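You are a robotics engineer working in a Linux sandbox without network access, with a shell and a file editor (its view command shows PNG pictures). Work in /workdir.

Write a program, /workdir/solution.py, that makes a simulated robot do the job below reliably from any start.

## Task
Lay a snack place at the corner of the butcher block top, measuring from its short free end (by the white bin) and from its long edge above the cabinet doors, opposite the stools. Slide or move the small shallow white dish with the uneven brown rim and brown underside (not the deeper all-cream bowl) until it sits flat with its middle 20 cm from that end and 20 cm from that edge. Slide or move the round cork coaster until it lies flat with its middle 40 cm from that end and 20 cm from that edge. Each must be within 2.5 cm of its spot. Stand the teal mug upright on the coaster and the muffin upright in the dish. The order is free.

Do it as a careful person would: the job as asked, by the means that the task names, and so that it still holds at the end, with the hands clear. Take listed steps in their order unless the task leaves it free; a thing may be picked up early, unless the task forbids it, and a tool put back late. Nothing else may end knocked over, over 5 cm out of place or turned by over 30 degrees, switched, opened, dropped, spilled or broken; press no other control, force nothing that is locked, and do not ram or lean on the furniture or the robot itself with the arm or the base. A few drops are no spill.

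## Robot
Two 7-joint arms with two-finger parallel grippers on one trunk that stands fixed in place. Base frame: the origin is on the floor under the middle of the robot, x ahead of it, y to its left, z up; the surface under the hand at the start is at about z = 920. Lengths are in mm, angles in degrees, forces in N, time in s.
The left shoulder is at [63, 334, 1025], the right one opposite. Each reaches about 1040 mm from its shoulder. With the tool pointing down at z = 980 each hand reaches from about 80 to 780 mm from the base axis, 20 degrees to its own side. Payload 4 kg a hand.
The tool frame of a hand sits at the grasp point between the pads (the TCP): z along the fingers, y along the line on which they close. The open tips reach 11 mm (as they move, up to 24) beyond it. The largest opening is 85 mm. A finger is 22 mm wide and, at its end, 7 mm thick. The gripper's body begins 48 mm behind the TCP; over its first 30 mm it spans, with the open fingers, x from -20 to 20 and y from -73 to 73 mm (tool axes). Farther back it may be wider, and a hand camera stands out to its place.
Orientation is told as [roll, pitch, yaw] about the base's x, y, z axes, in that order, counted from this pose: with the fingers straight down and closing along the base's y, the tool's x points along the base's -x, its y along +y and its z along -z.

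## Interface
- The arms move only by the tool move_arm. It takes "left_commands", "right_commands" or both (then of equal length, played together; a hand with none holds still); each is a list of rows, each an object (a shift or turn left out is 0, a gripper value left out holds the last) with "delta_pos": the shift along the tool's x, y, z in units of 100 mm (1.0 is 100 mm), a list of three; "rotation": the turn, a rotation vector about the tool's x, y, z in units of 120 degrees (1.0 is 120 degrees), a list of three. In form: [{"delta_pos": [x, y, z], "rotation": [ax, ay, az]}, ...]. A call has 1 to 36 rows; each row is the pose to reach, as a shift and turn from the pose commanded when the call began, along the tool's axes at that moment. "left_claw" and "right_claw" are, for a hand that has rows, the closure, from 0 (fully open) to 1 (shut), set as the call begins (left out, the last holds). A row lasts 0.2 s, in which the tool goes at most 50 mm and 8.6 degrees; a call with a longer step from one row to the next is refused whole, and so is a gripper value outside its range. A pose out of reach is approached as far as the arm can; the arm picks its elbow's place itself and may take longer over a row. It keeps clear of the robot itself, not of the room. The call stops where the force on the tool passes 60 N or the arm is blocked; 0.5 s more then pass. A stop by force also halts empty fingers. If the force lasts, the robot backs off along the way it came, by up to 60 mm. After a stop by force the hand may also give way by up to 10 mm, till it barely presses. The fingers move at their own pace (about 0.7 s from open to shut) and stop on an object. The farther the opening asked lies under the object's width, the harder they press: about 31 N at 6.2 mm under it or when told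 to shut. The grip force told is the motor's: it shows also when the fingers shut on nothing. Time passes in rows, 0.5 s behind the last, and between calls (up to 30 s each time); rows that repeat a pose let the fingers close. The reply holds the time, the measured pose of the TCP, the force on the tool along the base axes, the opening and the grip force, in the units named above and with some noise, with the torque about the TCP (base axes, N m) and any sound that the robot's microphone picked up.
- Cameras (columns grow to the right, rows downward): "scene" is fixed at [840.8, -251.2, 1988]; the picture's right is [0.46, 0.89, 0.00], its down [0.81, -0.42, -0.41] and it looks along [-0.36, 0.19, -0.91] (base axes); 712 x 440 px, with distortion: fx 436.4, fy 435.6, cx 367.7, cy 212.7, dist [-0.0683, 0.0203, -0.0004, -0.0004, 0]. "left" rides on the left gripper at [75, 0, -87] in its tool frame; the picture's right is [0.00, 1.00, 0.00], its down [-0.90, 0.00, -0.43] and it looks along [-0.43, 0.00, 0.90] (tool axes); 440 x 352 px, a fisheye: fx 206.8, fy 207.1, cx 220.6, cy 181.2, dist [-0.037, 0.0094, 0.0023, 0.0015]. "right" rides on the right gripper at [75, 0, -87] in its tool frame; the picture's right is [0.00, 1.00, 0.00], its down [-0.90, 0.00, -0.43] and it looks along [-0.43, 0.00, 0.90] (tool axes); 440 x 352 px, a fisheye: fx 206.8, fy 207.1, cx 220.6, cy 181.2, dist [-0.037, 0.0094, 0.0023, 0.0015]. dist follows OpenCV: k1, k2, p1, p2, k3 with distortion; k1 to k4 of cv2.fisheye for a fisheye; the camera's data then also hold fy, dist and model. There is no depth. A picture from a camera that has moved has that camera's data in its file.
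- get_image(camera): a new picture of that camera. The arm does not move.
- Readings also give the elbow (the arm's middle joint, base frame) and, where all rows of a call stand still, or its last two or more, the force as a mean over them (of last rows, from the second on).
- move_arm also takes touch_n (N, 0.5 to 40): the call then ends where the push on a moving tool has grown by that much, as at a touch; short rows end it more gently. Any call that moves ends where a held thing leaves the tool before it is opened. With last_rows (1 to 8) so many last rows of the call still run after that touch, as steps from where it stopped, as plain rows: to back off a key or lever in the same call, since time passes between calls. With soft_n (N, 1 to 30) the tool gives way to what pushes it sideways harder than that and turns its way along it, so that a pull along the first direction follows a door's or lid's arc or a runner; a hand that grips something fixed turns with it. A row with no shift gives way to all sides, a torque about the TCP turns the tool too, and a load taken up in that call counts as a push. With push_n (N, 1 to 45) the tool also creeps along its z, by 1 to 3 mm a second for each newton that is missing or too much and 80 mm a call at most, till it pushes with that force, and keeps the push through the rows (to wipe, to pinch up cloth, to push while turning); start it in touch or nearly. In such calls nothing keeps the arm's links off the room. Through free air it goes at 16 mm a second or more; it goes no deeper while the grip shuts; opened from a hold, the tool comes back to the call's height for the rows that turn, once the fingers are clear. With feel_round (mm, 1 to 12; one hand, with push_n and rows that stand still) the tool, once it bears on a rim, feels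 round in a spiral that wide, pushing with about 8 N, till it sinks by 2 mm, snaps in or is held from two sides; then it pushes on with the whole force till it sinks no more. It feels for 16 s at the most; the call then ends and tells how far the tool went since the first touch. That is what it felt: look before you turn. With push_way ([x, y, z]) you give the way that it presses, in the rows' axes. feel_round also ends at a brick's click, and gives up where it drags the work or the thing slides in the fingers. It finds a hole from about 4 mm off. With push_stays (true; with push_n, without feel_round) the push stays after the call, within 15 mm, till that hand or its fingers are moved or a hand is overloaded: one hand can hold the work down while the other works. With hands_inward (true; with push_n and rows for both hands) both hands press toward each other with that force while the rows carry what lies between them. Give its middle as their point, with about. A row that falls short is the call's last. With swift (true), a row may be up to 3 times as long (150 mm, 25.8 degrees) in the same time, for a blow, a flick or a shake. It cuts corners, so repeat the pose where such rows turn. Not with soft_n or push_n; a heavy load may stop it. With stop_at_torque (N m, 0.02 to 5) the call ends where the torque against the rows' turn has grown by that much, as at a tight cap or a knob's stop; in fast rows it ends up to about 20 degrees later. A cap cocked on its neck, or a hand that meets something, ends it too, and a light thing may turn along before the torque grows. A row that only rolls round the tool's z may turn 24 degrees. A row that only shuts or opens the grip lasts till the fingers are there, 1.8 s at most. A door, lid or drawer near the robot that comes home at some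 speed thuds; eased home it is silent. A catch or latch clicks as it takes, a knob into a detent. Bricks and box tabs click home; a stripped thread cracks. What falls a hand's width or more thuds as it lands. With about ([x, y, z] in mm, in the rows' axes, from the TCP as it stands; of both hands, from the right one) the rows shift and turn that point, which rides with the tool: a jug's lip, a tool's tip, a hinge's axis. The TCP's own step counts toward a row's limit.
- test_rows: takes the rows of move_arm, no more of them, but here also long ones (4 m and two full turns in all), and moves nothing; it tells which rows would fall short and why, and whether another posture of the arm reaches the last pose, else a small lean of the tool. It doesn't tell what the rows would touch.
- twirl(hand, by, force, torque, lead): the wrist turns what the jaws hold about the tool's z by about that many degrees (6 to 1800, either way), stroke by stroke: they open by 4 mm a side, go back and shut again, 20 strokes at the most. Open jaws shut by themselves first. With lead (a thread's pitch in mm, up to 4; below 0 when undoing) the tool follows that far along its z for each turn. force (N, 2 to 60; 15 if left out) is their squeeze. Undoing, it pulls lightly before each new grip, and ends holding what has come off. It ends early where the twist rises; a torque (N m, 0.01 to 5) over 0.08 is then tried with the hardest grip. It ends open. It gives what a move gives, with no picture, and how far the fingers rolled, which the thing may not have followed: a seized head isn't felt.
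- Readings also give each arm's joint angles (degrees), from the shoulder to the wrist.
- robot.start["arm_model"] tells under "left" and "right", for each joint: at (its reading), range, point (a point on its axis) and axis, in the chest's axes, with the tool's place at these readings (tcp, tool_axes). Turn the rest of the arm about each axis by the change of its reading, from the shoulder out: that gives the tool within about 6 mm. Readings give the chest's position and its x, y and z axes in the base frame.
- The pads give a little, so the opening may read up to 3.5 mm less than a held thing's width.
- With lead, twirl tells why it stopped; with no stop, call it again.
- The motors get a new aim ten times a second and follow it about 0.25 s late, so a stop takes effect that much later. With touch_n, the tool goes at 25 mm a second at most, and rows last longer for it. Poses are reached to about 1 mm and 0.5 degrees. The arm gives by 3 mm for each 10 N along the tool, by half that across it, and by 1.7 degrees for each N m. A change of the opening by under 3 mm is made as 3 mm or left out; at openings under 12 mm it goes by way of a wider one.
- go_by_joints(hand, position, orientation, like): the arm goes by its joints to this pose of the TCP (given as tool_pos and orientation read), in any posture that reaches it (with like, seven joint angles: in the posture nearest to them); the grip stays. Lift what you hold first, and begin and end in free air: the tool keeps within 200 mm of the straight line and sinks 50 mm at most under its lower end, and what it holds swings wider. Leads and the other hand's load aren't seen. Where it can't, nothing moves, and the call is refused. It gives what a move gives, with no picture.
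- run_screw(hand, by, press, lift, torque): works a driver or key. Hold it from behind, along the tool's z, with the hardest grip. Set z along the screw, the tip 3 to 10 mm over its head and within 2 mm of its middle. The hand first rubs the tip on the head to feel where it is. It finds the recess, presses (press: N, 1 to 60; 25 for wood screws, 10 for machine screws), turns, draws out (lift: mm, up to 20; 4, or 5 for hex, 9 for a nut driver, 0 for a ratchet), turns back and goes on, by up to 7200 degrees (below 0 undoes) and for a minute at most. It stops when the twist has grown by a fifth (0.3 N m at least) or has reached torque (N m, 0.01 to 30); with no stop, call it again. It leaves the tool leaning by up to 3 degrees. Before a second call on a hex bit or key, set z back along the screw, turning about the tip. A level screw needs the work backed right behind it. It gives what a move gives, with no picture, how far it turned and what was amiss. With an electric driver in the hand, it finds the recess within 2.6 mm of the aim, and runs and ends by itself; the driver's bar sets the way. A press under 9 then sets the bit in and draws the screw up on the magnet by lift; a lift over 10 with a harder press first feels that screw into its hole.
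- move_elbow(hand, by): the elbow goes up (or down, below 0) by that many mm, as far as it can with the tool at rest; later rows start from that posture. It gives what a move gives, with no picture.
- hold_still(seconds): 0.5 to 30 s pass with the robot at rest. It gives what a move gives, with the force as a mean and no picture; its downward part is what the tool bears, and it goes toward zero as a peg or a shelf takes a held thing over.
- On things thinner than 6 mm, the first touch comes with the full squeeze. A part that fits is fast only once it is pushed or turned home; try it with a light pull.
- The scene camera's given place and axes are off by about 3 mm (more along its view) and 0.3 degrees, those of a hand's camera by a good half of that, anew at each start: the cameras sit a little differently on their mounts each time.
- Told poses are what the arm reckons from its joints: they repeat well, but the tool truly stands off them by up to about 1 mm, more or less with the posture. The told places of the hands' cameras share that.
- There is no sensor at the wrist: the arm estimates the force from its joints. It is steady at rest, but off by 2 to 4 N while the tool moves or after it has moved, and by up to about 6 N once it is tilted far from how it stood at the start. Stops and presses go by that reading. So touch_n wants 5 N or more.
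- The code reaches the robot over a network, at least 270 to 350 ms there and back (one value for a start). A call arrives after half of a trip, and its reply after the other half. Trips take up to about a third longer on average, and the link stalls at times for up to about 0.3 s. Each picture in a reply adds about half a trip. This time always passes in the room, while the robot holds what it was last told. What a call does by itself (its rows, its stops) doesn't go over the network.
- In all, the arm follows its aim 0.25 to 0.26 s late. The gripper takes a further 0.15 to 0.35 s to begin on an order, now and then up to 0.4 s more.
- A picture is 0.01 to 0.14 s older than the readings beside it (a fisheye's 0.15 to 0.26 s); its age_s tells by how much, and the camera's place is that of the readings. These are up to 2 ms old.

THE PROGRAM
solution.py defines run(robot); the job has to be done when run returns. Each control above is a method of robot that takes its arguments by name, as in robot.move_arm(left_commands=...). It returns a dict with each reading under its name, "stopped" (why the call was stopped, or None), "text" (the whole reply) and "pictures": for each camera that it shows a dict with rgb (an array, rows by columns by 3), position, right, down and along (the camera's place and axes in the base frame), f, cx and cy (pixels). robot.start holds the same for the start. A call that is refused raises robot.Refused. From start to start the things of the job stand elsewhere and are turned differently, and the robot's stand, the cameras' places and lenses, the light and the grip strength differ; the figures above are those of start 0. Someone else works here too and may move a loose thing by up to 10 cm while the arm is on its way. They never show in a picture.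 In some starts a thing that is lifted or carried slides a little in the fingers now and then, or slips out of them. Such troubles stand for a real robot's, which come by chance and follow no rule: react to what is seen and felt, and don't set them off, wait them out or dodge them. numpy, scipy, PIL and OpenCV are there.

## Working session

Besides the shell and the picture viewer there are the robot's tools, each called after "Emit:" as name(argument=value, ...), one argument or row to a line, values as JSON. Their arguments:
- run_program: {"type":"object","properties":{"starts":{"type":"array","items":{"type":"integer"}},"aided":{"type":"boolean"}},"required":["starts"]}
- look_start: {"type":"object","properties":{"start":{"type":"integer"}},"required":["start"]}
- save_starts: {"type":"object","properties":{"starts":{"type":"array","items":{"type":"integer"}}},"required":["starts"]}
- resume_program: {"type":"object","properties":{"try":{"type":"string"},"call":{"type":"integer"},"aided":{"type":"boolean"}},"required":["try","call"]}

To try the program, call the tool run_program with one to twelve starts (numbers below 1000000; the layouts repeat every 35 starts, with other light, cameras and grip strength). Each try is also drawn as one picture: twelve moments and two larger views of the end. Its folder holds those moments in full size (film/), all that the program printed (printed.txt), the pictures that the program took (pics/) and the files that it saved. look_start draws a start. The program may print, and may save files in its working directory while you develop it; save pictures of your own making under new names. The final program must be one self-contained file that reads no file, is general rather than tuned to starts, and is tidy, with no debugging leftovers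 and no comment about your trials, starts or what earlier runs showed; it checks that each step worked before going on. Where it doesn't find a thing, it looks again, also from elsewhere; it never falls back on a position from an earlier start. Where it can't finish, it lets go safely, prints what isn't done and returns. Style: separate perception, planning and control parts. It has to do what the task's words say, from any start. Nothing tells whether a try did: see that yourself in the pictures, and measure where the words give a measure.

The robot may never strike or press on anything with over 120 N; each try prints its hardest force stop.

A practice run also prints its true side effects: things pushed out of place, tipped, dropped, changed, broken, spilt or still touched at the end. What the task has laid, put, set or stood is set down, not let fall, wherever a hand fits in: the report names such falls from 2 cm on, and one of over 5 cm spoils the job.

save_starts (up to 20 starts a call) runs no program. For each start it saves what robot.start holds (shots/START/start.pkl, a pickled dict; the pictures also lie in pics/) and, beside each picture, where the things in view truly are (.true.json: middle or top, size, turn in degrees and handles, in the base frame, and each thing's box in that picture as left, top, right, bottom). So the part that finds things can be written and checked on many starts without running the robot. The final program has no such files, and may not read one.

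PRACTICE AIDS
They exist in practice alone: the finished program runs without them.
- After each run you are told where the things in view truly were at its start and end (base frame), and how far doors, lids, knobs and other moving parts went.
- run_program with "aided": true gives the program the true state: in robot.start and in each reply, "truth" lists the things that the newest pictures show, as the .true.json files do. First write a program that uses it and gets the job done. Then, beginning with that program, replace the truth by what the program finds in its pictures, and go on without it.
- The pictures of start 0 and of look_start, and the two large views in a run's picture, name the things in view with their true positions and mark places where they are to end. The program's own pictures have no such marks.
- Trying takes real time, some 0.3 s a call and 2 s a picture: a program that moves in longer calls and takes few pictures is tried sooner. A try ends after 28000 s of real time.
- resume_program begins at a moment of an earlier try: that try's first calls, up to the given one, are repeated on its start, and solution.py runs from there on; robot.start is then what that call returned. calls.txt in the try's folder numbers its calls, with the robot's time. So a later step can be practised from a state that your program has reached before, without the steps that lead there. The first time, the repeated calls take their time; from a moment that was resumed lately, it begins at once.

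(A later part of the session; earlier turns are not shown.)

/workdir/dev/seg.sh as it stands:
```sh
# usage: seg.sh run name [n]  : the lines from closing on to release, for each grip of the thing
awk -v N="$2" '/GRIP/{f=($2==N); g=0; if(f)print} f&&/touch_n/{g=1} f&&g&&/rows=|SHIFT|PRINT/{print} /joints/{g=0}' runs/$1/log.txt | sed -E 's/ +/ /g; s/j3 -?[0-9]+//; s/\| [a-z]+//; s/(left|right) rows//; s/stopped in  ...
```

Emit:
run_program(
  starts=[12,14,24,26,27,30],
  aided=true,
)

```text
start 12: the program ran to its end; ended at 210 s after 106 calls; force stops 0; side effects: none; picture: runs/033_start12/film.png
truly, at the start (base frame, mm): game dish middle [584.0, -68.0, 941.0], turned -166.0 degrees; butcher block top top [780.0, -270.0, 920.0], turned 90.0 degrees; coaster middle [660.0, -250.0, 923.0], turned 90.0 degrees; mug middle [458.0, -242.0, 968.0], turned -108.0 degrees; muffin middle [688.0, 94.0, 957.0], turned -14.0 degrees; sponge middle [610.0, -340.0, 934.0]
truly, at the end (base frame, mm): game dish middle [475.0, 259.0, 941.0], turned -140.0 degrees; butcher block top top [780.0, -270.0, 920.0], turned 90.0 degrees; coaster middle [660.0, -250.0, 923.0], turned 90.0 degrees; mug middle [458.0, -242.0, 968.0], turned -108.0 degrees; muffin middle [477.0, 243.0, 967.0], turned 2.0 degrees
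LAID toward 33
STATE None

start 14: the program ran to its end; ended at 186 s after 96 calls; force stops 0; side effects: muffin tipped; picture: runs/033_start14/film.png
truly, at the start (base frame, mm): game dish middle [623.0, 251.0, 941.0], turned 80.0 degrees; butcher block top top [780.0, -170.0, 920.0], turned 90.0 degrees; coaster middle [660.0, -150.0, 923.0], turned 90.0 degrees; mug middle [357.0, -327.0, 968.0], turned 102.0 degrees; muffin middle [677.0, 0.0, 957.0], turned 42.0 degrees; sponge middle [610.0, -240.0, 934.0]
truly, at the end (base frame, mm): game dish middle [473.0, 363.0, 941.0], turned 94.0 degrees; butcher block top top [780.0, -170.0, 920.0], turned 90.0 degrees; coaster middle [660.0, -150.0, 923.0], turned 90.0 degrees; mug middle [357.0, -327.0, 968.0], turned 102.0 degrees; muffin middle [472.0, 382.0, 959.0], turned 73.0 degrees; jerky pouch middle [415.0, -1005.0, 1020.0], turned -180.0 degrees; wooden catch-all bowl middle [415.0, -1050.0, 970.0], turned 90.0 degrees
LAID toward 158
STATE None

start 24: the program ran to its end; ended at 143 s after 70 calls; force stops 0; side effects: muffin tipped; picture: runs/033_start24/film.png
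truly, at the start (base frame, mm): game dish middle [584.0, 215.0, 941.0], turned 99.0 degrees; butcher block top top [780.0, -270.0, 920.0], turned 90.0 degrees; coaster middle [660.0, -250.0, 923.0], turned 90.0 degrees; mug middle [556.0, -485.0, 968.0], turned 68.0 degrees; muffin middle [557.0, -67.0, 957.0], turned -126.0 degrees; sponge middle [610.0, -340.0, 934.0]; spoon middle [721.0, -440.0, 923.0], turned 98.0 degrees
truly, at the end (base frame, mm): game dish middle [473.0, 260.0, 941.0], turned 104.0 degrees; butcher block top top [780.0, -270.0, 920.0], turned 90.0 degrees; coaster middle [660.0, -250.0, 923.0], turned 90.0 degrees; mug middle [556.0, -485.0, 968.0], turned 68.0 degrees; muffin middle [545.0, 88.0, 952.0], turned -150.0 degrees
SETBACK the muffin slipped out of the fingers

start 26: the program ran to its end; ended at 162 s after 81 calls; force stops 0; side effects: none; picture: runs/033_start26/film.png
truly, at the start (base frame, mm): game dish middle [744.0, 240.0, 941.0], turned -13.0 degrees; butcher block top top [830.0, -270.0, 920.0], turned 90.0 degrees; coaster middle [710.0, -250.0, 923.0], turned 90.0 degrees; mug middle [467.0, -468.0, 968.0], turned -46.0 degrees; muffin middle [715.0, 19.0, 957.0], turned -11.0 degrees; sponge middle [660.0, -340.0, 934.0]
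truly, at the end (base frame, mm): game dish middle [524.0, 258.0, 941.0], turned -16.0 degrees; butcher block top top [830.0, -270.0, 920.0], turned 90.0 degrees; coaster middle [710.0, -250.0, 923.0], turned 90.0 degrees; mug middle [467.0, -468.0, 968.0], turned -46.0 degrees; muffin middle [520.0, 247.0, 964.0], turned 14.0 degrees
SETBACK the left hand didn't get where it was sent: it fell short

start 27: the program ran to its end; ended at 197 s after 101 calls; force stops 0; side effects: none; picture: runs/033_start27/film.png
truly, at the start (base frame, mm): game dish middle [689.0, 32.0, 941.0], turned 164.0 degrees; butcher block top top [830.0, -270.0, 920.0], turned 90.0 degrees; coaster middle [710.0, -250.0, 923.0], turned 90.0 degrees; mug middle [530.0, -374.0, 968.0], turned -169.0 degrees; muffin middle [617.0, -125.0, 957.0], turned -60.0 degrees; sponge middle [660.0, -340.0, 934.0]
truly, at the end (base frame, mm): game dish middle [524.0, 261.0, 941.0], turned -179.0 degrees; butcher block top top [830.0, -270.0, 920.0], turned 90.0 degrees; coaster middle [710.0, -250.0, 923.0], turned 90.0 degrees; mug middle [530.0, -374.0, 968.0], turned -169.0 degrees; muffin middle [533.0, 264.0, 964.0], turned -33.0 degrees
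LAID toward 130
STATE None

start 30: the program ran to its end; ended at 144 s after 66 calls; force stops 0; side effects: none; picture: runs/033_start30/film.png
truly, at the start (base frame, mm): game dish middle [576.0, -8.0, 941.0], turned 96.0 degrees; butcher block top top [780.0, -220.0, 920.0], turned 90.0 degrees; coaster middle [660.0, -200.0, 923.0], turned 90.0 degrees; mug middle [376.0, -323.0, 968.0], turned -124.0 degrees; muffin middle [754.0, 148.0, 957.0], turned -159.0 degrees; sponge middle [610.0, -290.0, 934.0]
truly, at the end (base frame, mm): game dish middle [480.0, 309.0, 941.0], turned 124.0 degrees; butcher block top top [780.0, -220.0, 920.0], turned 90.0 degrees; coaster middle [660.0, -200.0, 923.0], turned 90.0 degrees; mug middle [376.0, -323.0, 968.0], turned -124.0 degrees; muffin middle [832.0, 195.0, 957.0], turned -169.0 degrees
SETBACK the muffin is no longer where it was seen
```

```bash
cd /workdir; bash dev/seg.sh 033_start24 muffin; echo; grep -B7 -A3 "fell short" runs/033_start26/log.txt | cut -c1-330; for s in 12 14 27; do echo; grep -B8 "LAID" runs/033_start$s/log.txt | sed -E 's/ +/ /g' | cut -c1-170; grep -c picture runs/033_start$s/log.txt; done
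```

```text
GRIP muffin [558.5 -67.5] [482.3 250. ] ('left', 12, 20, 180.0, 0.0, 65.0) rel 255
 #57 t=121.8 =8 {'touch_n': 8} [556.5, -65.7, 969.7] F [1.1, 0.3, -0.7] w 85.1 0.1   [557. -67.] z957.0 tilt0 yaw-126.0 
 #58 t=123.2 =1 {'c': 0.24} [556.4, -65.8, 971.6] F [0.4, -0.2, 1.8] w 66.4 3.1   [557. -67.] z957.0 tilt0 yaw-126.0 
 #59 t=124.5 =2 {} [556.2, -65.8, 970.0] F [1.0, -0.5, 0.5] w 66.4 2.6   [557. -67.] z957.0 tilt0 yaw-126.0 
 #61 t=127.5 =8 {} [557.0, -65.6, 1014.2] F [0.7, -1.7, -1.0] w 66.0 2.1   [558. -67.] z1002.0 tilt0 yaw-126.0 
SHIFT 0.5
 #63 t=130.6 =10 {} [519.9, 91.9, 1013.4] F [0.8, -0.5, -1.1] w 65.1 0.1   [548. 86.] z953.0 tilt73 yaw-140.0 STOP  10 (left hand): the held thing left the tool; the
SHIFT inf
SHIFT inf
 #66 t=133.1 =1 {'c': 0.0} [519.8, 91.9, 1013.4] F [1.0, -0.4, -1.1] w 85.1 0.1   [545. 88.] z952.0 tilt74 yaw-150.0 
 #67 t=134.8 =4 {} [505.2, 93.7, 1080.4] F [0.1, 0.0, -0.4] w 85.1 0.0   [545. 88.] z952.0 tilt74 yaw-150.0 
PRINT SETBACK the muffin slipped out of the fingers

  #76 picture left 17
cand muffin [(0.78, [0.0, -2.0]), (0.18, [10.0, 98.0]), (0.17, [-22.0, -114.0])]
sight muffin [519.1 248.5] err [-0.9  1.5] floor 7.0  turn 16.0 14.0
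cand muffin [(0.77, [0.0, -2.0])]
sight muffin [519.1 248.5] err [-0.9  1.5] floor 7.0  turn 16.0 14.0
  #77 REFUSED left [ 554.5  216.  1080. ] [ 13.5  47.6   0.   32.8   0.  121.4  29. ] it found no way there; nothing moved
  #78 t=154.6 left rows=13 {} [547.3, 219.3, 1087.7] F [1.9, 2.9, 1.0] w 85.2 0.2 j3 10 | muffin [520. 247.] z964.0 tilt0 yaw14.0  SHORT 2.0, 229.0, 1329.1] left hand out of reach, approached as far as the arm can: row 12 (row 12: joint 6 at its end (1 is at the shoulder); short by 5.0  
PRINT SETBACK the left hand didn't get where it was sent: it fell short
  #79 t=157.4 left joints [488.8, 532.7, 1136.7] off 0.5 [-20, 31, 4, 49, 4, 110, 14] like [-25, 30, 0, 50, 0, 109, 14] 
  #80 t=160.4 left joints [241.9, 736.0, 1190.1] off 0.1 [-65, 19, 2, 56, -1, 104, 0] like [-66, 19, 0, 57, 0, 104, 0] 
  #81 t=161.4 left rows=1 {'left_claw': 0.0} [241.9, 736.0, 1190.1] F [0.6, 0.6, 1.4] w 85.2 0.1 j3 2 | muffin [520. 247.] z964.0 tilt0 yaw14.0   

 #92 t=186.3 left rows=2 {} [482.9, 260.1, 977.4] F [-2.6, 0.4, -1.3] w 72.3 1.6 j3 0 | muffin [482. 260.] z964.0 tilt0 yaw-2.0 
 #93 t=187.6 left rows=1 {'left_claw': 0.19} [482.5, 259.8, 978.1] F [-3.4, 0.1, -0.4] w 69.6 2.9 j3 0 | muffin [482. 260.] z965.0 tilt0 yaw-2.0 
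 #94 t=188.9 left rows=2 {} [482.6, 259.9, 978.0] F [-3.0, 0.0, -0.2] w 69.6 3.3 j3 0 | muffin [482. 260.] z964.0 tilt0 yaw-2.0 
 #95 t=190.2 left rows=2 {} [484.3, 260.9, 987.7] F [-1.3, -1.0, -3.6] w 69.3 2.6 j3 0 | muffin [484. 261.] z974.0 tilt0 yaw-2.0 
 #96 t=193.6 left rows=13 {} [481.5, 258.8, 989.5] F [0.7, 0.5, 1.7] w 68.6 1.9 j3 -6 | muffin [473. 251.] z973.0 tilt15 yaw0.0 
 #97 t=194.9 left rows=5 {} [481.0, 259.6, 989.0] F [-0.4, 2.0, 2.5] w 68.6 1.2 j3 -6 | muffin [471. 252.] z970.0 tilt21 yaw3.0 STOP stopped in row 1 (left hand): the hel
 #98 t=196.4 left rows=1 {'left_claw': 0.0} [481.1, 259.6, 989.2] F [0.0, 1.6, 2.2] w 85.1 0.0 j3 -6 | muffin [471. 246.] z969.0 tilt14 yaw4.0 
 #99 t=198.4 left rows=6 {} [524.8, 287.8, 1080.8] F [0.5, 1.5, 0.9] w 85.1 0.0 j3 -5 | muffin [477. 243.] z967.0 tilt8 yaw2.0 
PRINT LAID toward 33
21

 #83 t=161.8 left rows=2 {} [479.5, 373.9, 976.4] F [-0.5, 2.2, 3.3] w 68.4 1.3 j3 4 | muffin [482. 373.] z964.0 tilt0 yaw76.0 
 #84 t=163.0 left rows=1 {'left_claw': 0.23} [479.6, 373.9, 976.8] F [-0.3, 2.2, 3.5] w 66.0 2.5 j3 4 | muffin [482. 373.] z964.0 tilt0 yaw76.0 
 #85 t=164.2 left rows=2 {} [479.6, 373.9, 976.8] F [-0.2, 2.1, 3.8] w 66.5 2.6 j3 4 | muffin [482. 373.] z964.0 tilt0 yaw76.0 
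 #86 t=165.7 left rows=3 {} [480.0, 373.7, 989.0] F [-0.5, 0.2, -1.2] w 66.0 1.8 j3 4 | muffin [482. 373.] z976.0 tilt0 yaw76.0 
 #87 t=168.7 left rows=11 {} [480.1, 372.2, 988.8] F [-1.0, 0.3, -1.1] w 66.0 1.9 j3 -2 | muffin [489. 368.] z982.0 tilt44 yaw73.0 
 #88 t=170.8 left rows=4 {} [479.0, 372.5, 967.9] F [-0.8, 2.3, 0.2] w 66.0 2.4 j3 -3 | muffin [486. 369.] z970.0 tilt46 yaw73.0 STOP stopped in row 4 (left hand): the he
 #89 t=172.4 left rows=1 {'left_claw': 0.0} [479.1, 372.3, 968.0] F [-1.1, 1.4, 0.5] w 85.2 0.0 j3 -3 | muffin [472. 383.] z959.0 tilt74 yaw72.0 
 #90 t=174.9 left rows=8 {} [418.9, 397.1, 1079.7] F [-0.4, -0.3, 0.4] w 85.2 0.1 j3 3 | muffin [472. 382.] z959.0 tilt75 yaw73.0 
PRINT LAID toward 158
21

 #87 t=171.1 left rows=2 {} [537.8, 261.6, 976.8] F [0.8, 0.9, 0.7] w 65.5 1.4 j3 25 | muffin [539. 261.] z964.0 tilt0 yaw-32.0 
 #88 t=172.3 left rows=1 {'left_claw': 0.26} [537.7, 261.6, 977.3] F [0.6, 1.1, 1.1] w 63.5 2.5 j3 25 | muffin [539. 261.] z965.0 tilt0 yaw-32.0 
 #89 t=173.6 left rows=2 {} [537.7, 261.5, 977.2] F [0.3, 0.9, 1.4] w 63.5 2.9 j3 25 | muffin [539. 261.] z965.0 tilt0 yaw-32.0 
 #90 t=175.0 left rows=3 {} [538.4, 261.7, 989.2] F [1.1, 0.3, -1.7] w 63.2 1.1 j3 25 | muffin [535. 265.] z971.0 tilt25 yaw-33.0 
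 #91 t=177.2 left rows=11 {} [536.0, 259.1, 988.1] F [1.7, -0.3, 0.8] w 63.2 2.4 j3 20 | muffin [533. 262.] z970.0 tilt19 yaw-34.0 STOP stopped in row 8 (left hand): the 
 #92 t=178.9 left rows=4 {} [536.3, 259.0, 968.5] F [1.5, -1.4, 4.8] w 63.5 3.8 j3 13 | muffin [533. 263.] z964.0 tilt0 yaw-34.0 
 #93 t=180.4 left rows=1 {'left_claw': 0.0} [535.8, 259.6, 965.9] F [1.2, -0.4, 0.6] w 85.3 0.0 j3 13 | muffin [533. 264.] z964.0 tilt0 yaw-33.0 
 #94 t=182.8 left rows=8 {} [492.5, 310.2, 1080.2] F [0.0, 0.5, -0.5] w 85.3 0.0 j3 17 | muffin [533. 264.] z964.0 tilt0 yaw-33.0 
PRINT LAID toward 130
21
```

```bash
cd /workdir; ls; ls dev src; wc -l src/*.py; cat src/a_head.py src/c_plan.py
```

```text
__pycache__
dev
pics
runs
shots
solution.py
src
start0
dev:
a10.py
a11.py
a12.py
a7.py
a8.py
build.sh
cam.py
col.py
crop.py
e1.py
e10.py
e2.py
e3.py
e4.py
e5.py
e6.py
e7.py
e7a.py
e8.py
e9.py
ed.py
keep_clean_v1.py
l1.py
l2.py
l3.py
l4.py
l5.py
m0.png
m1.png
m1.py
m2.png
m3.png
m4.png
m5.png
m6.png
mv2.pkl
mviews.pkl
o0.png
o1.png
o1.py
p1.py
rec.py
rseg.sh
s.png
seg.sh
sheet.py
show.py
sol.py
src_v1
src_v2
summ.py
t1.py
t10.py
t11.py
t12.py
t13.py
t14.py
t15.py
t16.py
t17.py
t18.py
t2.py
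t3.py
t4.py
t5.py
t6.py
t7.py
t8.py
t9.py
wrap.py
x1.py
x2.py
x_head.py
xlib.py

src:
a_head.py
b_perc.py
c_plan.py
d_ctrl.py
e_job.py
   85 src/a_head.py
  413 src/b_perc.py
  292 src/c_plan.py
  146 src/d_ctrl.py
  421 src/e_job.py
 1357 total
"""Lay a snack place at the corner of a butcher block top.

The dish and the coaster are slid to their spots, the muffin is stood in the dish and
the mug on the coaster.  The file has four parts: perception (pictures to places),
planning (grips and routes), control (arm moves) and the job that ties them together.
Lengths are in mm, angles in degrees, forces in N, places in the robot's base frame.
"""
import itertools
from dataclasses import dataclass, replace

import cv2
import numpy as np
from scipy import ndimage
from scipy.spatial.transform import Rotation

TOP_Z = 920.0
SPOTS = {"dish": (200.0, 200.0), "coaster": (400.0, 200.0)}  # from the end, from the edge
BASE_OF = {"muffin": "dish", "mug": "coaster"}


@dataclass(frozen=True)
class Shape:
    """A round thing, the circle by which it is seen, and the level at which it bears a load."""
    radius: float
    height: float
    ring_radius: float
    ring_height: float
    seat: float = 0.0


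SHAPES = {
    "dish": Shape(70.0, 42.0, 67.5, 41.0, seat=7.0),
    "muffin": Shape(39.0, 75.0, 36.5, 48.0),
    "coaster": Shape(48.0, 7.0, 48.0, 7.0, seat=7.0),
    "mug": Shape(39.0, 95.0, 37.0, 94.0),
    "cup": Shape(30.0, 60.0, 20.0, 42.0),  # the muffin's paper cup, on its side
}
HANDLE_REACH = 78.0

# The muffin in its own frame: the chips on its cap, and the headings from which its sides bear
# flat on the pads, each with the opening that holds it gently and a cost for an uneasy seat.
MUFFIN_CHIPS = np.array([(-1, 3, 74), (11, 13, 70), (22, -10, 70), (-11, -22, 71),
                         (2, -13, 75), (-22, 11, 66), (-16, 21, 63)], float)
MUFFIN_HOLDS = ((22.0, 67.2, 0.0), (102.0, 65.0, 0.2), (282.0, 64.6, 1.0), (202.0, 67.8, 3.5))

# A muffin on its side: the slope of its axis, the height of its cap's middle, and the way
# there from its cup's middle.
LYING_SLOPE, LYING_HEIGHT, CUP_TO_CAP = 15.0, 35.0, 30.0


class Setback(Exception):
    """A step didn't work; the job looks afresh and goes on from what it finds."""


def unit(angle):
    """Level unit vector(s) at an angle from the base's x."""
    angle = np.radians(angle)
    return np.stack([np.cos(angle), np.sin(angle)], -1)


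def bearing(vector):
    vector = np.asarray(vector)
    return np.degrees(np.arctan2(vector[..., 1], vector[..., 0]))


def wrapped(angle):
    return (angle + 180.0) % 360.0 - 180.0


def distance(a, b):
    return np.linalg.norm(np.asarray(a) - np.asarray(b), axis=-1)


def ramp(value, low, high):
    """0 at low, 1 at high, and level beyond them."""
    return np.clip((value - low) / (high - low), 0, 1)


def at_height(xy, height):
    """Points that lie `height` above the top."""
    xy = np.asarray(xy, float)
    z = np.broadcast_to(TOP_Z + np.asarray(height, float), xy.shape[:-1])
    return np.concatenate([xy, z[..., None]], -1)


# ======================================================================================
# Planning
# ======================================================================================
# A pose is an array [x, y, z, lean x, lean y, yaw]: the TCP, the way in which the fingers
# lean from straight down (its length in degrees), and the turn about the fingers.

SHOULDERS = {"left": np.array([63.0, 334.0, 1025.0]), "right": np.array([63.0, -334.0, 1025.0])}
UPPER_ARM, FOREARM, WRIST_TO_TCP = 420.0, 314.0, 309.5
WRIST_REACH = (260.0, 714.0)
INNER_REACH = 195.0
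LEAST_WRIST_BEND = 18.0  # the arm twists if the hand is swung with the wrist any straighter
TRAVEL_HEIGHT = 160.0
CLUTTER_HEIGHT = 60.0
MUFFIN_GRIP_HEIGHT = 50.0
FINGERS_DOWN = np.diag([-1.0, 1.0, -1.0])
UP = np.array([0.0, 0.0, 1.0, 0.0, 0.0, 0.0])

# How high things are carried.  A muffin that slips has to come clear of the fingers, which
# would otherwise drag it over; over its base, each has to clear the rim.
CARRY_LIFT = {"dish": 0.0, "coaster": 0.0, "muffin": 44.0, "mug": 15.0}
RIM_LIFT = {"dish": 0.0, "coaster": 0.0, "muffin": 50.0, "mug": 22.0}


def tool_axes(poses):
    """The tool's axes, as columns, for one pose or many."""
    flat = np.radians(np.reshape(poses, (-1, 6)))
    zero = np.zeros(len(flat))
    lean = Rotation.from_rotvec(np.stack([flat[:, 4], -flat[:, 3], zero], -1))
    yaw = Rotation.from_rotvec(np.stack([zero, zero, flat[:, 5]], -1))
    return ((lean * yaw).as_matrix() @ FINGERS_DOWN).reshape(*np.shape(poses)[:-1], 3, 3)


def wrist_of(hand, poses):
    """Where the wrist is, from the shoulder."""
    return poses[..., :3] - SHOULDERS[hand] - WRIST_TO_TCP * tool_axes(poses)[..., 2]


def plain_posture(hand, poses):
    """About the joint angles with which an untwisted arm, its elbow up, holds a pose."""
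    side = 1 if hand == "right" else -1
    azimuth, wrist = bearing(poses[..., :2] - SHOULDERS[hand][:2]), wrist_of(hand, poses)
    out, up = (wrist[..., :2] * unit(azimuth)).sum(-1), wrist[..., 2]
    bend = (out ** 2 + up ** 2 - UPPER_ARM ** 2 - FOREARM ** 2) / (2 * UPPER_ARM * FOREARM)
    elbow = np.degrees(np.arccos(np.clip(bend, -1, 1)))
    shoulder = np.degrees(np.arctan2(out, up)) - bearing([UPPER_ARM, 0] + FOREARM * unit(elbow))
    wrist_bend = 180 - (poses[..., 3:5] * unit(azimuth)).sum(-1) - shoulder - elbow
    roll, zero = side * (poses[..., 5] - azimuth - 180), np.zeros_like(elbow)
    return np.stack([side * azimuth, shoulder, zero, elbow, zero, wrist_bend, roll], -1)


def within_reach(hand, poses):
    span = distance(wrist_of(hand, poses), 0)
    outside = distance(poses[..., :2], SHOULDERS[hand][:2]) > INNER_REACH
    return outside & (span > WRIST_REACH[0]) & (span < WRIST_REACH[1])


@dataclass(frozen=True)
class Grip:
    """How a hand stands to a thing.  It turns with the arm, so it holds at any place."""
    hand: str
    height: float
    lean: float = 0.0
    skew: float = 0.0   # of the lean, from straight away from the shoulder
    roll: float = 180.0  # at 180 the fingers close across the lean, with the camera ahead
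    ahead: float = 0.0  # of the TCP from the thing's middle, along the lean
    aside: float = 0.0  # and to the left of that
    opening: float = 85.0
    closed: float = 0.0

    def heading(self, xy):
        return bearing(xy - SHOULDERS[self.hand][:2]) + self.skew

    def pose(self, xy, lift=0.0, back=0.0):
        """The pose with the thing at xy and lifted, drawn back along the fingers."""
        heading, lean = self.heading(xy), np.radians(self.lean)
        place = xy + (self.ahead - back * np.sin(lean)) * unit(heading) + self.aside * unit(heading + 90)
        return np.concatenate([at_height(place, self.height + lift + back * np.cos(lean)),
                               self.lean * unit(heading), (heading + self.roll)[..., None]], -1)

    def hover(self, xy, floor=0.0):
        """The pose drawn back to the height at which the hand travels."""
        return self.pose(xy, floor, (TRAVEL_HEIGHT - self.height - floor) / np.cos(np.radians(self.lean)))

    def parts(self):
        """The hand as discs across its axis: x, y, z in the tool's frame, and radius."""
        half = self.opening / 2
        finger = np.array([[0, half + 4, 15, 12], [0, half + 10, -20, 15],
                           [0, half + 10, -48, 22], [0, 48, -70, 24]])
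        body = [[0, 0, -48, 25], [0, 0, -85, 45], [0, 0, -150, 50], [75, 0, -80, 28]]
        return np.vstack([finger, finger * [1, -1, 1, 1], body])


def dish_grips(hand, thing):
    """Pinches of the near wall, leaning as that wall does."""
    for lean, skew, roll in itertools.product((22, 30), (0, -25, 25, -50, 50), (90, 270)):
        yield Grip(hand, 40, lean, skew, roll, ahead=-62, opening=38), lean - 22 + abs(skew) / 40


def coaster_grips(hand, thing):
    """Both fingertips on its face, a little apart."""
    for lean, skew in itertools.product((0, 10, 20, 30), (0, -45, 45, -90, 90)):
        yield Grip(hand, 30, lean, skew, opening=34), lean / 8 + abs(skew) / 60


def muffin_grips(hand, thing):
    """Across the cap at its widest level, best from a heading at which it sits well."""
    for lean, skew in itertools.product(range(12, 61, 6), range(-80, 81, 10)):
        grip = Grip(hand, MUFFIN_GRIP_HEIGHT, lean, skew)
        heading = grip.heading(thing.xy) - thing.turn
        unease, closed = min((cost + (wrapped(heading - way) / 8) ** 2, opening)
                             for way, opening, cost in MUFFIN_HOLDS)
        yield replace(grip, closed=closed), (lean / 20) ** 2 + abs(skew) / 40 + unease


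def mug_grips(hand, thing):
    """Pinches of the rim, away from the handle."""
    for lean, skew, side in itertools.product((0, 8, 16, 22), range(-90, 91, 30), (-1, 1)):
        grip = Grip(hand, 78, lean, skew, aside=35 * side, opening=34)
        pinch = grip.heading(thing.xy) + 90 * side
        if thing.turn is not None and abs(wrapped(pinch - thing.turn)) > 55:
            yield grip, (lean / 10) ** 2 + abs(skew) / 60


# The ways to take each thing, each with a cost for how awkward it is.
GRIPS = {"dish": dish_grips, "coaster": coaster_grips, "muffin": muffin_grips, "mug": mug_grips}


def look_pose(xy, height, back=220.0):
    """A hand, and its pose, for a look from above at something of a height at xy."""
    hand = min(SHOULDERS, key=lambda side: distance(xy, SHOULDERS[side][:2]))
    shoulder = SHOULDERS[hand][:2]
    way, span = unit(bearing(xy - shoulder)), max(distance(xy, shoulder), INNER_REACH + 25)
    for short, lean in itertools.product((0, 100, 200, 400), (14, 8, 2, 20, 26, 32, 38, 44, 50)):
        pose = Grip(hand, height, lean).pose(shoulder + (span - short) * way, back=back)
        if within_reach(hand, pose):
            return hand, pose
    raise Setback("a place to be looked at is out of reach")


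def park_pose(hand):
    """Beside the trunk, where the arm hides nothing from the scene camera."""
    place = SHOULDERS[hand][:2] + 440 * unit(66 * np.sign(SHOULDERS[hand][1]))
    return Grip(hand, 270).pose(place)


def discs_of(name, thing):
    """A thing as upright cylinders: middle, radius, height of the top."""
    shape = SHAPES[name]
    top = thing.floor + shape.height
    if thing.lying:
        return [(thing.xy, shape.radius, top), (thing.xy - 28 * unit(thing.turn), 30, top)]
    if name != "mug":
        return [(thing.xy, shape.radius, top)]
    if thing.turn is None:
        return [(thing.xy, HANDLE_REACH, top)]
    return [(thing.xy, shape.radius, top), (thing.xy + (HANDLE_REACH - 18) * unit(thing.turn), 18, top)]


class Room:
    """The free space on the top: what the clutter and the given things leave."""

    def __init__(self, top, grid, clutter, things):
        self.top, self.grid = top, grid
        self.to_clutter = np.full(grid.shape, 1e3)
        if clutter.any():
            self.to_clutter = ndimage.distance_transform_edt(~clutter) * grid.step
        self.discs = [disc for name, thing in things.items() for disc in discs_of(name, thing)]

    def gap(self, xy, radius, bottom):
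        """The gap to the nearest obstacle of a cylinder whose foot is at the height `bottom`."""
        spans = [(self.to_clutter[self.grid.cell(xy)], CLUTTER_HEIGHT)]
        spans += [(distance(xy, middle) - size, top) for middle, size, top in self.discs]
        return np.min([np.where(bottom > top, np.hypot(np.maximum(span - radius, 0), 2 * (bottom - top)),
                                span - radius) for span, top in spans], axis=0)

    def crowding(self, name, thing, grip, xy):
        """A cost for how tight it is for the thing and the hand that holds it, at places xy."""
        lift = CARRY_LIFT[name]
        gaps = [self.top.inset(xy) - SHAPES[name].radius]
        turn = grip.heading(xy) - grip.heading(thing.xy)
        for middle, radius, _ in discs_of(name, thing):
            arm = distance(middle, thing.xy) * unit(bearing(middle - thing.xy) + turn)
            gaps.append(self.gap(xy + arm, radius, lift))
        poses = grip.pose(xy, thing.floor)
        axes = tool_axes(poses)
        for *centre, radius in grip.parts():
            point = poses[..., :3] + axes @ centre
            bottom = point[..., 2] - TOP_Z - radius * np.sin(np.radians(abs(grip.lean)))
            gaps.append(self.gap(point[..., :2], radius, bottom))
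        gaps = np.array(gaps)
        return (4 * ramp(gaps, 45, 0) ** 2 + 60 * ramp(gaps, 6, -24)).sum(0)


def find_route(name, thing, grip, goal, room):
    """The best smooth curve on which to take a thing to its goal, and its cost."""
    grid = Grid(np.minimum(thing.xy, goal) - 260, np.maximum(thing.xy, goal) + 260, 8.0)
    toll = 1 + room.crowding(name, thing, grip, grid.xy)
    toll += 1e3 * ~within_reach(grip.hand, grip.pose(grid.xy, CARRY_LIFT[name]))
    ways = unit(bearing(goal - thing.xy) + np.arange(0.0, 360.0, 15.0))
    lengths = np.array([distance(goal, thing.xy) / 3, 60.0, 170.0, 330.0])
    pulls = (lengths[:, None, None] * ways).reshape(-1, 2)
    t = np.linspace(0.0, 1.0, 48)[:, None]
    curves = ((1 - t) ** 3 * thing.xy + 3 * (1 - t) ** 2 * t * (thing.xy + pulls[:, None, None])
              + 3 * (1 - t) * t ** 2 * (goal - pulls[None, :, None]) + t ** 3 * goal).reshape(-1, len(t), 2)
    costs = (distance(curves[:, 1:], curves[:, :-1]) * toll[grid.cell(curves[:, 1:])]).sum(1)
    return curves[costs.argmin()], costs.min()


def choose_grip(name, thing, goal, room, failed):
    """The grip that best takes a thing to its goal; those like a failed one cost more."""
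    ends, ranked = np.array([thing.xy, goal]), []
    for grip, cost in itertools.chain(*(GRIPS[name](hand, thing) for hand in SHOULDERS)):
        poses = np.array([grip.hover(ends), grip.pose(ends), grip.pose(ends, RIM_LIFT[name])])
        if within_reach(grip.hand, poses).all():
            cost += room.crowding(name, thing, grip, ends).sum()
            cost += sum(3 * ramp(abs(wrapped(grip.heading(thing.xy) - way)), 40, 0) for way in failed)
            ranked.append((cost, grip))
    if not ranked:
        return None
    ranked = sorted(ranked, key=lambda entry: entry[0])[:6]
    costs = [cost + find_route(name, thing, grip, goal, room)[1] / 100 for cost, grip in ranked]
    return ranked[int(np.argmin(costs))][1]


def righting_grips(hand, thing):
    """Grips across a lying muffin's axis, each with the grip into which the wrist turns it.

    Swinging the fingers toward the cap brings the cap up.  Where there is no reach for that,
    the muffin is first just brought nearer.
    """
    for way, lean in itertools.product((1, -1), range(-60, 46, 5)):
        skew = wrapped(bearing(way * unit(thing.turn)) - bearing(thing.xy - SHOULDERS[hand][:2]))
        if abs(skew) < 110:
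            grip = Grip(hand, LYING_HEIGHT, way * lean, skew)
            yield grip, grip, 25.0
            for turn, cost in ((65, 0.0), (55, 4.0)):
                if lean + turn <= 60:
                    yield grip, Grip(hand, MUFFIN_GRIP_HEIGHT, way * (lean + turn), skew), cost


def choose_righting(thing, room):
    """The best grip on a lying muffin, that grip once turned, and where to set the muffin down."""
    ranked = []
    for hand, nearer, swerve in itertools.product(SHOULDERS, (0, 60, 120, 180), (0, -35, 35)):
        place = thing.xy + nearer * unit(bearing(SHOULDERS[hand][:2] - thing.xy) + swerve)
        passed = np.linspace(thing.xy, place, 7)
        if nearer and (thing.floor > 0 or room.gap(passed[2:], 55.0, 0.0).min() < 0):
            continue
        for grip, turned, cost in righting_grips(hand, thing):
            poses = np.array([grip.hover(thing.xy), grip.pose(thing.xy), turned.pose(place), turned.hover(place)])
            if ((turned != grip or nearer > 100) and within_reach(hand, poses).all()
                    and plain_posture(hand, poses)[:, 5].min() > LEAST_WRIST_BEND):
                cost += sum(room.crowding("muffin", thing, each, passed).max() + (each.lean / 25) ** 2
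                            for each in (grip, turned))
                ranked.append((cost + nearer / 30 + abs(grip.skew) / 60, grip, turned, place))
    return min(ranked, key=lambda entry: entry[0])[1:] if ranked else None


def free_place(name, near, room):
    """A place close to `near` where the named thing is out of the way of both spots."""
    places = Grid.around(near, 300.0, 10.0).xy.reshape(-1, 2)
    radius = HANDLE_REACH if name == "mug" else SHAPES[name].radius
    gaps = [room.gap(places, radius, 0.0), room.top.inset(places) - radius]
    gaps += [distance(places, room.top.place(*spot)) - SHAPES[base].radius - radius
             for base, spot in SPOTS.items()]
    return places[(distance(places, near) + 2e3 * ramp(np.min(gaps, axis=0), 70, -30)).argmin()]


def unmet_goals(top, things):
    """The things that aren't yet where they belong, in the order in which they are seen to."""
    unmet = []
    for load, base in BASE_OF.items():
        loaded = load in things and things[load].floor > 0 and not things[load].lying
        if base not in things or distance(things[base].xy, top.place(*SPOTS[base])) > (17 if loaded else 10):
            unmet.append(base)
        slack = {"muffin": 16, "mug": 13}[load]
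        if not (loaded and base in things and distance(things[load].xy, things[base].xy) < slack):
            unmet.append(load)
    return unmet


def in_the_way(base, spot, things):
    """A thing that rests on the base or stands on its spot, if there is one."""
    for name, thing in things.items():
        on_it = BASE_OF.get(name) == base and thing.floor > 0
        on_spot = any(distance(middle, spot) < radius + SHAPES[base].radius + 5
                      for middle, radius, _ in discs_of(name, thing))
        if name != base and (on_it or on_spot):
            return name
    return None
```

```bash
cd /workdir; cat src/d_ctrl.py
```

```text
# ======================================================================================
# Control
# ======================================================================================

FULL_OPENING = 85.0
MAX_ROWS = 36


def paced(poses, step):
    """Rows along a chain of poses that start and end gently and stay within `step` mm."""
    changes = np.diff(poses, axis=0)
    turns = distance(changes[:, 3:5], 0) + np.abs(changes[:, 5])
    efforts = np.maximum(distance(changes[:, :3], 0) / step, turns / 7.5) + 1e-6
    along = np.concatenate([[0.0], efforts.cumsum()])
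    t = np.linspace(0.0, 1.0, int(np.ceil(1.4 * along[-1])) + 1)[1:]
    marks = (t - 0.06 * np.sin(2 * np.pi * t)) * along[-1]
    return np.stack([np.interp(marks, along, column) for column in poses.T], -1)


def swing(hand, start, end):
    """Poses from start to end round the shoulder, never nearer to it than the ends are."""
    shoulder = SHOULDERS[hand][:2]
    t = np.linspace(0.0, 1.0, 30)
    ends = np.array([start, end])
    azimuths = bearing(ends[:, :2] - shoulder)
    leans = (ends[:, 3] + 1j * ends[:, 4]) * np.exp(-1j * np.radians(azimuths))
    azimuth, span, z, lean, yaw = (a + (b - a) * t for a, b in (
        azimuths, distance(ends[:, :2], shoulder), ends[:, 2], leans, ends[:, 5]))
    lean = lean * np.exp(1j * np.radians(azimuth))
    return np.column_stack([shoulder + span[:, None] * unit(azimuth), z, lean.real, lean.imag, yaw])


class Arms:
    """Moves the hands by poses in the base frame; only one is ever out over the top."""

    def __init__(self, robot):
        self.robot, self.reading = robot, robot.start
        self.aims = {hand: self.measured(hand) for hand in SHOULDERS}

    def measured(self, hand):
        position = np.asarray(self.reading[f"{hand}_tool_pos"], float)
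        turn = Rotation.from_euler("xyz", self.reading[f"{hand}_orientation"], degrees=True)
        fingers = turn.apply([0.0, 0.0, -1.0])
        lean = np.degrees(np.arccos(np.clip(-fingers[2], -1, 1))) * unit(bearing(fingers))
        upright = Rotation.from_rotvec([-lean[1], lean[0], 0.0], degrees=True) * turn
        azimuth = bearing(position - SHOULDERS[hand])
        yaw = azimuth + (bearing(upright.apply([1.0, 0.0, 0.0])) - azimuth) % 360
        return np.array([*position, *lean, yaw])

    def pose(self, hand):
        """Where the hand is, turned as it was last told unless it plainly is otherwise."""
        pose = self.measured(hand)
        if np.abs(pose[3:] - self.aims[hand][3:]).max() < 1.2:
            pose[3:] = self.aims[hand][3:]
        return pose

    def width(self, hand):
        return self.reading[f"{hand}_width"]

    def squeeze(self, hand):
        return self.reading[f"{hand}_finger_force"]

    def view(self, camera):
        picture = self.robot.get_image(camera=camera)["pictures"][camera]
        return View(picture, self.width(camera) if camera in SHOULDERS else None)

    def play(self, hand, poses, opening=None, **options):
        """Run through poses, one a row; returns why it stopped early, or None."""
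        if opening is not None:
            options[f"{hand}_claw"] = float(np.clip(1 - opening / FULL_OPENING, 0, 1))
        for batch in np.array_split(poses, -(-len(poses) // MAX_ROWS)):
            start = self.pose(hand)
            axes = tool_axes(start)
            shifts = (batch[:, :3] - start[:3]) @ axes / 100
            turns = Rotation.from_matrix(axes.T @ tool_axes(batch)).as_rotvec(degrees=True) / 120
            rows = [{"delta_pos": shift.tolist(), "rotation": turn.tolist()}
                    for shift, turn in zip(shifts, turns)]
            try:
                self.reading = self.robot.move_arm(**{f"{hand}_commands": rows}, **options)
            except self.robot.Refused as refusal:
                raise Setback(f"a move was refused: {refusal}") from refusal
            self.aims[hand] = batch[-1]
            if self.reading["stopped"]:
                self.aims[hand] = batch[distance(batch[:, :3], self.measured(hand)[:3]).argmin()]
                return self.reading["stopped"]
        return None

    def follow(self, hand, poses, step, **options):
        """Go through a pose or a chain of them; returns why it stopped early, or None."""
        return self.play(hand, paced(np.vstack([self.pose(hand), poses]), step), **options)

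    def go(self, hand, poses, step, **options):
        """As follow, but the hand has to get there."""
        stopped = self.follow(hand, poses, step, **options)
        if stopped or distance(self.measured(hand)[:3], np.reshape(poses, (-1, 6))[-1, :3]) > 10:
            raise Setback(f"the {hand} hand didn't get where it was sent: {stopped or 'it fell short'}")

    def stay(self, hand, rows=1, **options):
        """Keep the pose while the fingers move or a push builds up."""
        return self.play(hand, np.tile(self.pose(hand), (rows, 1)), **options)

    def withdraw(self, hand):
        """Draw the hand back along its fingers to the height at which it travels."""
        for _ in range(6):
            pose = self.pose(hand)
            fingers, rise = tool_axes(pose)[:, 2], TOP_Z + TRAVEL_HEIGHT - pose[2]
            if rise < 12:
                return
            pose[:3] += fingers * rise / min(fingers[2], -0.4)
            if self.follow(hand, pose, 25):
                break
        raise Setback(f"the {hand} hand didn't come clear")

    def go_by_joints(self, hand, pose):
        """Go to a pose in the arm's plain posture, which undoes what rows have twisted."""
        turn = Rotation.from_matrix(tool_axes(pose) @ FINGERS_DOWN).as_euler("xyz", degrees=True)
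        try:
            self.reading = self.robot.go_by_joints(hand=hand, position=pose[:3].tolist(),
                                                   orientation=turn.tolist(),
                                                   like=plain_posture(hand, pose).tolist())
        except self.robot.Refused:
            self.go(hand, swing(hand, self.pose(hand), pose), 46)
        self.aims[hand] = pose
        if self.reading["stopped"]:
            raise Setback(f"the {hand} arm was stopped on its way: {self.reading['stopped']}")

    def fly(self, hand, pose, opening=FULL_OPENING):
        """Go round the shoulder to a pose, in legs that are each nearly straight."""
        self.withdraw(hand)
        path = swing(hand, self.pose(hand), pose)
        sweep = np.ptp(bearing(path[:, :2] - SHOULDERS[hand][:2]))
        for stop in np.linspace(0, len(path) - 1, int(sweep // 65) + 2).astype(int)[1:]:
            self.go_by_joints(hand, path[stop])
        self.go(hand, pose, 25, opening=opening)

    def park(self, hands=tuple(SHOULDERS)):
        for hand in hands:
            if distance(self.measured(hand)[:3], park_pose(hand)[:3]) > 10:
                self.fly(hand, park_pose(hand))

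    def travel(self, hand, pose, opening=FULL_OPENING):
        """Bring one hand, above everything on the top, to a pose; the other is parked first."""
        self.park([other for other in SHOULDERS if other != hand])
        self.fly(hand, pose, opening)
```

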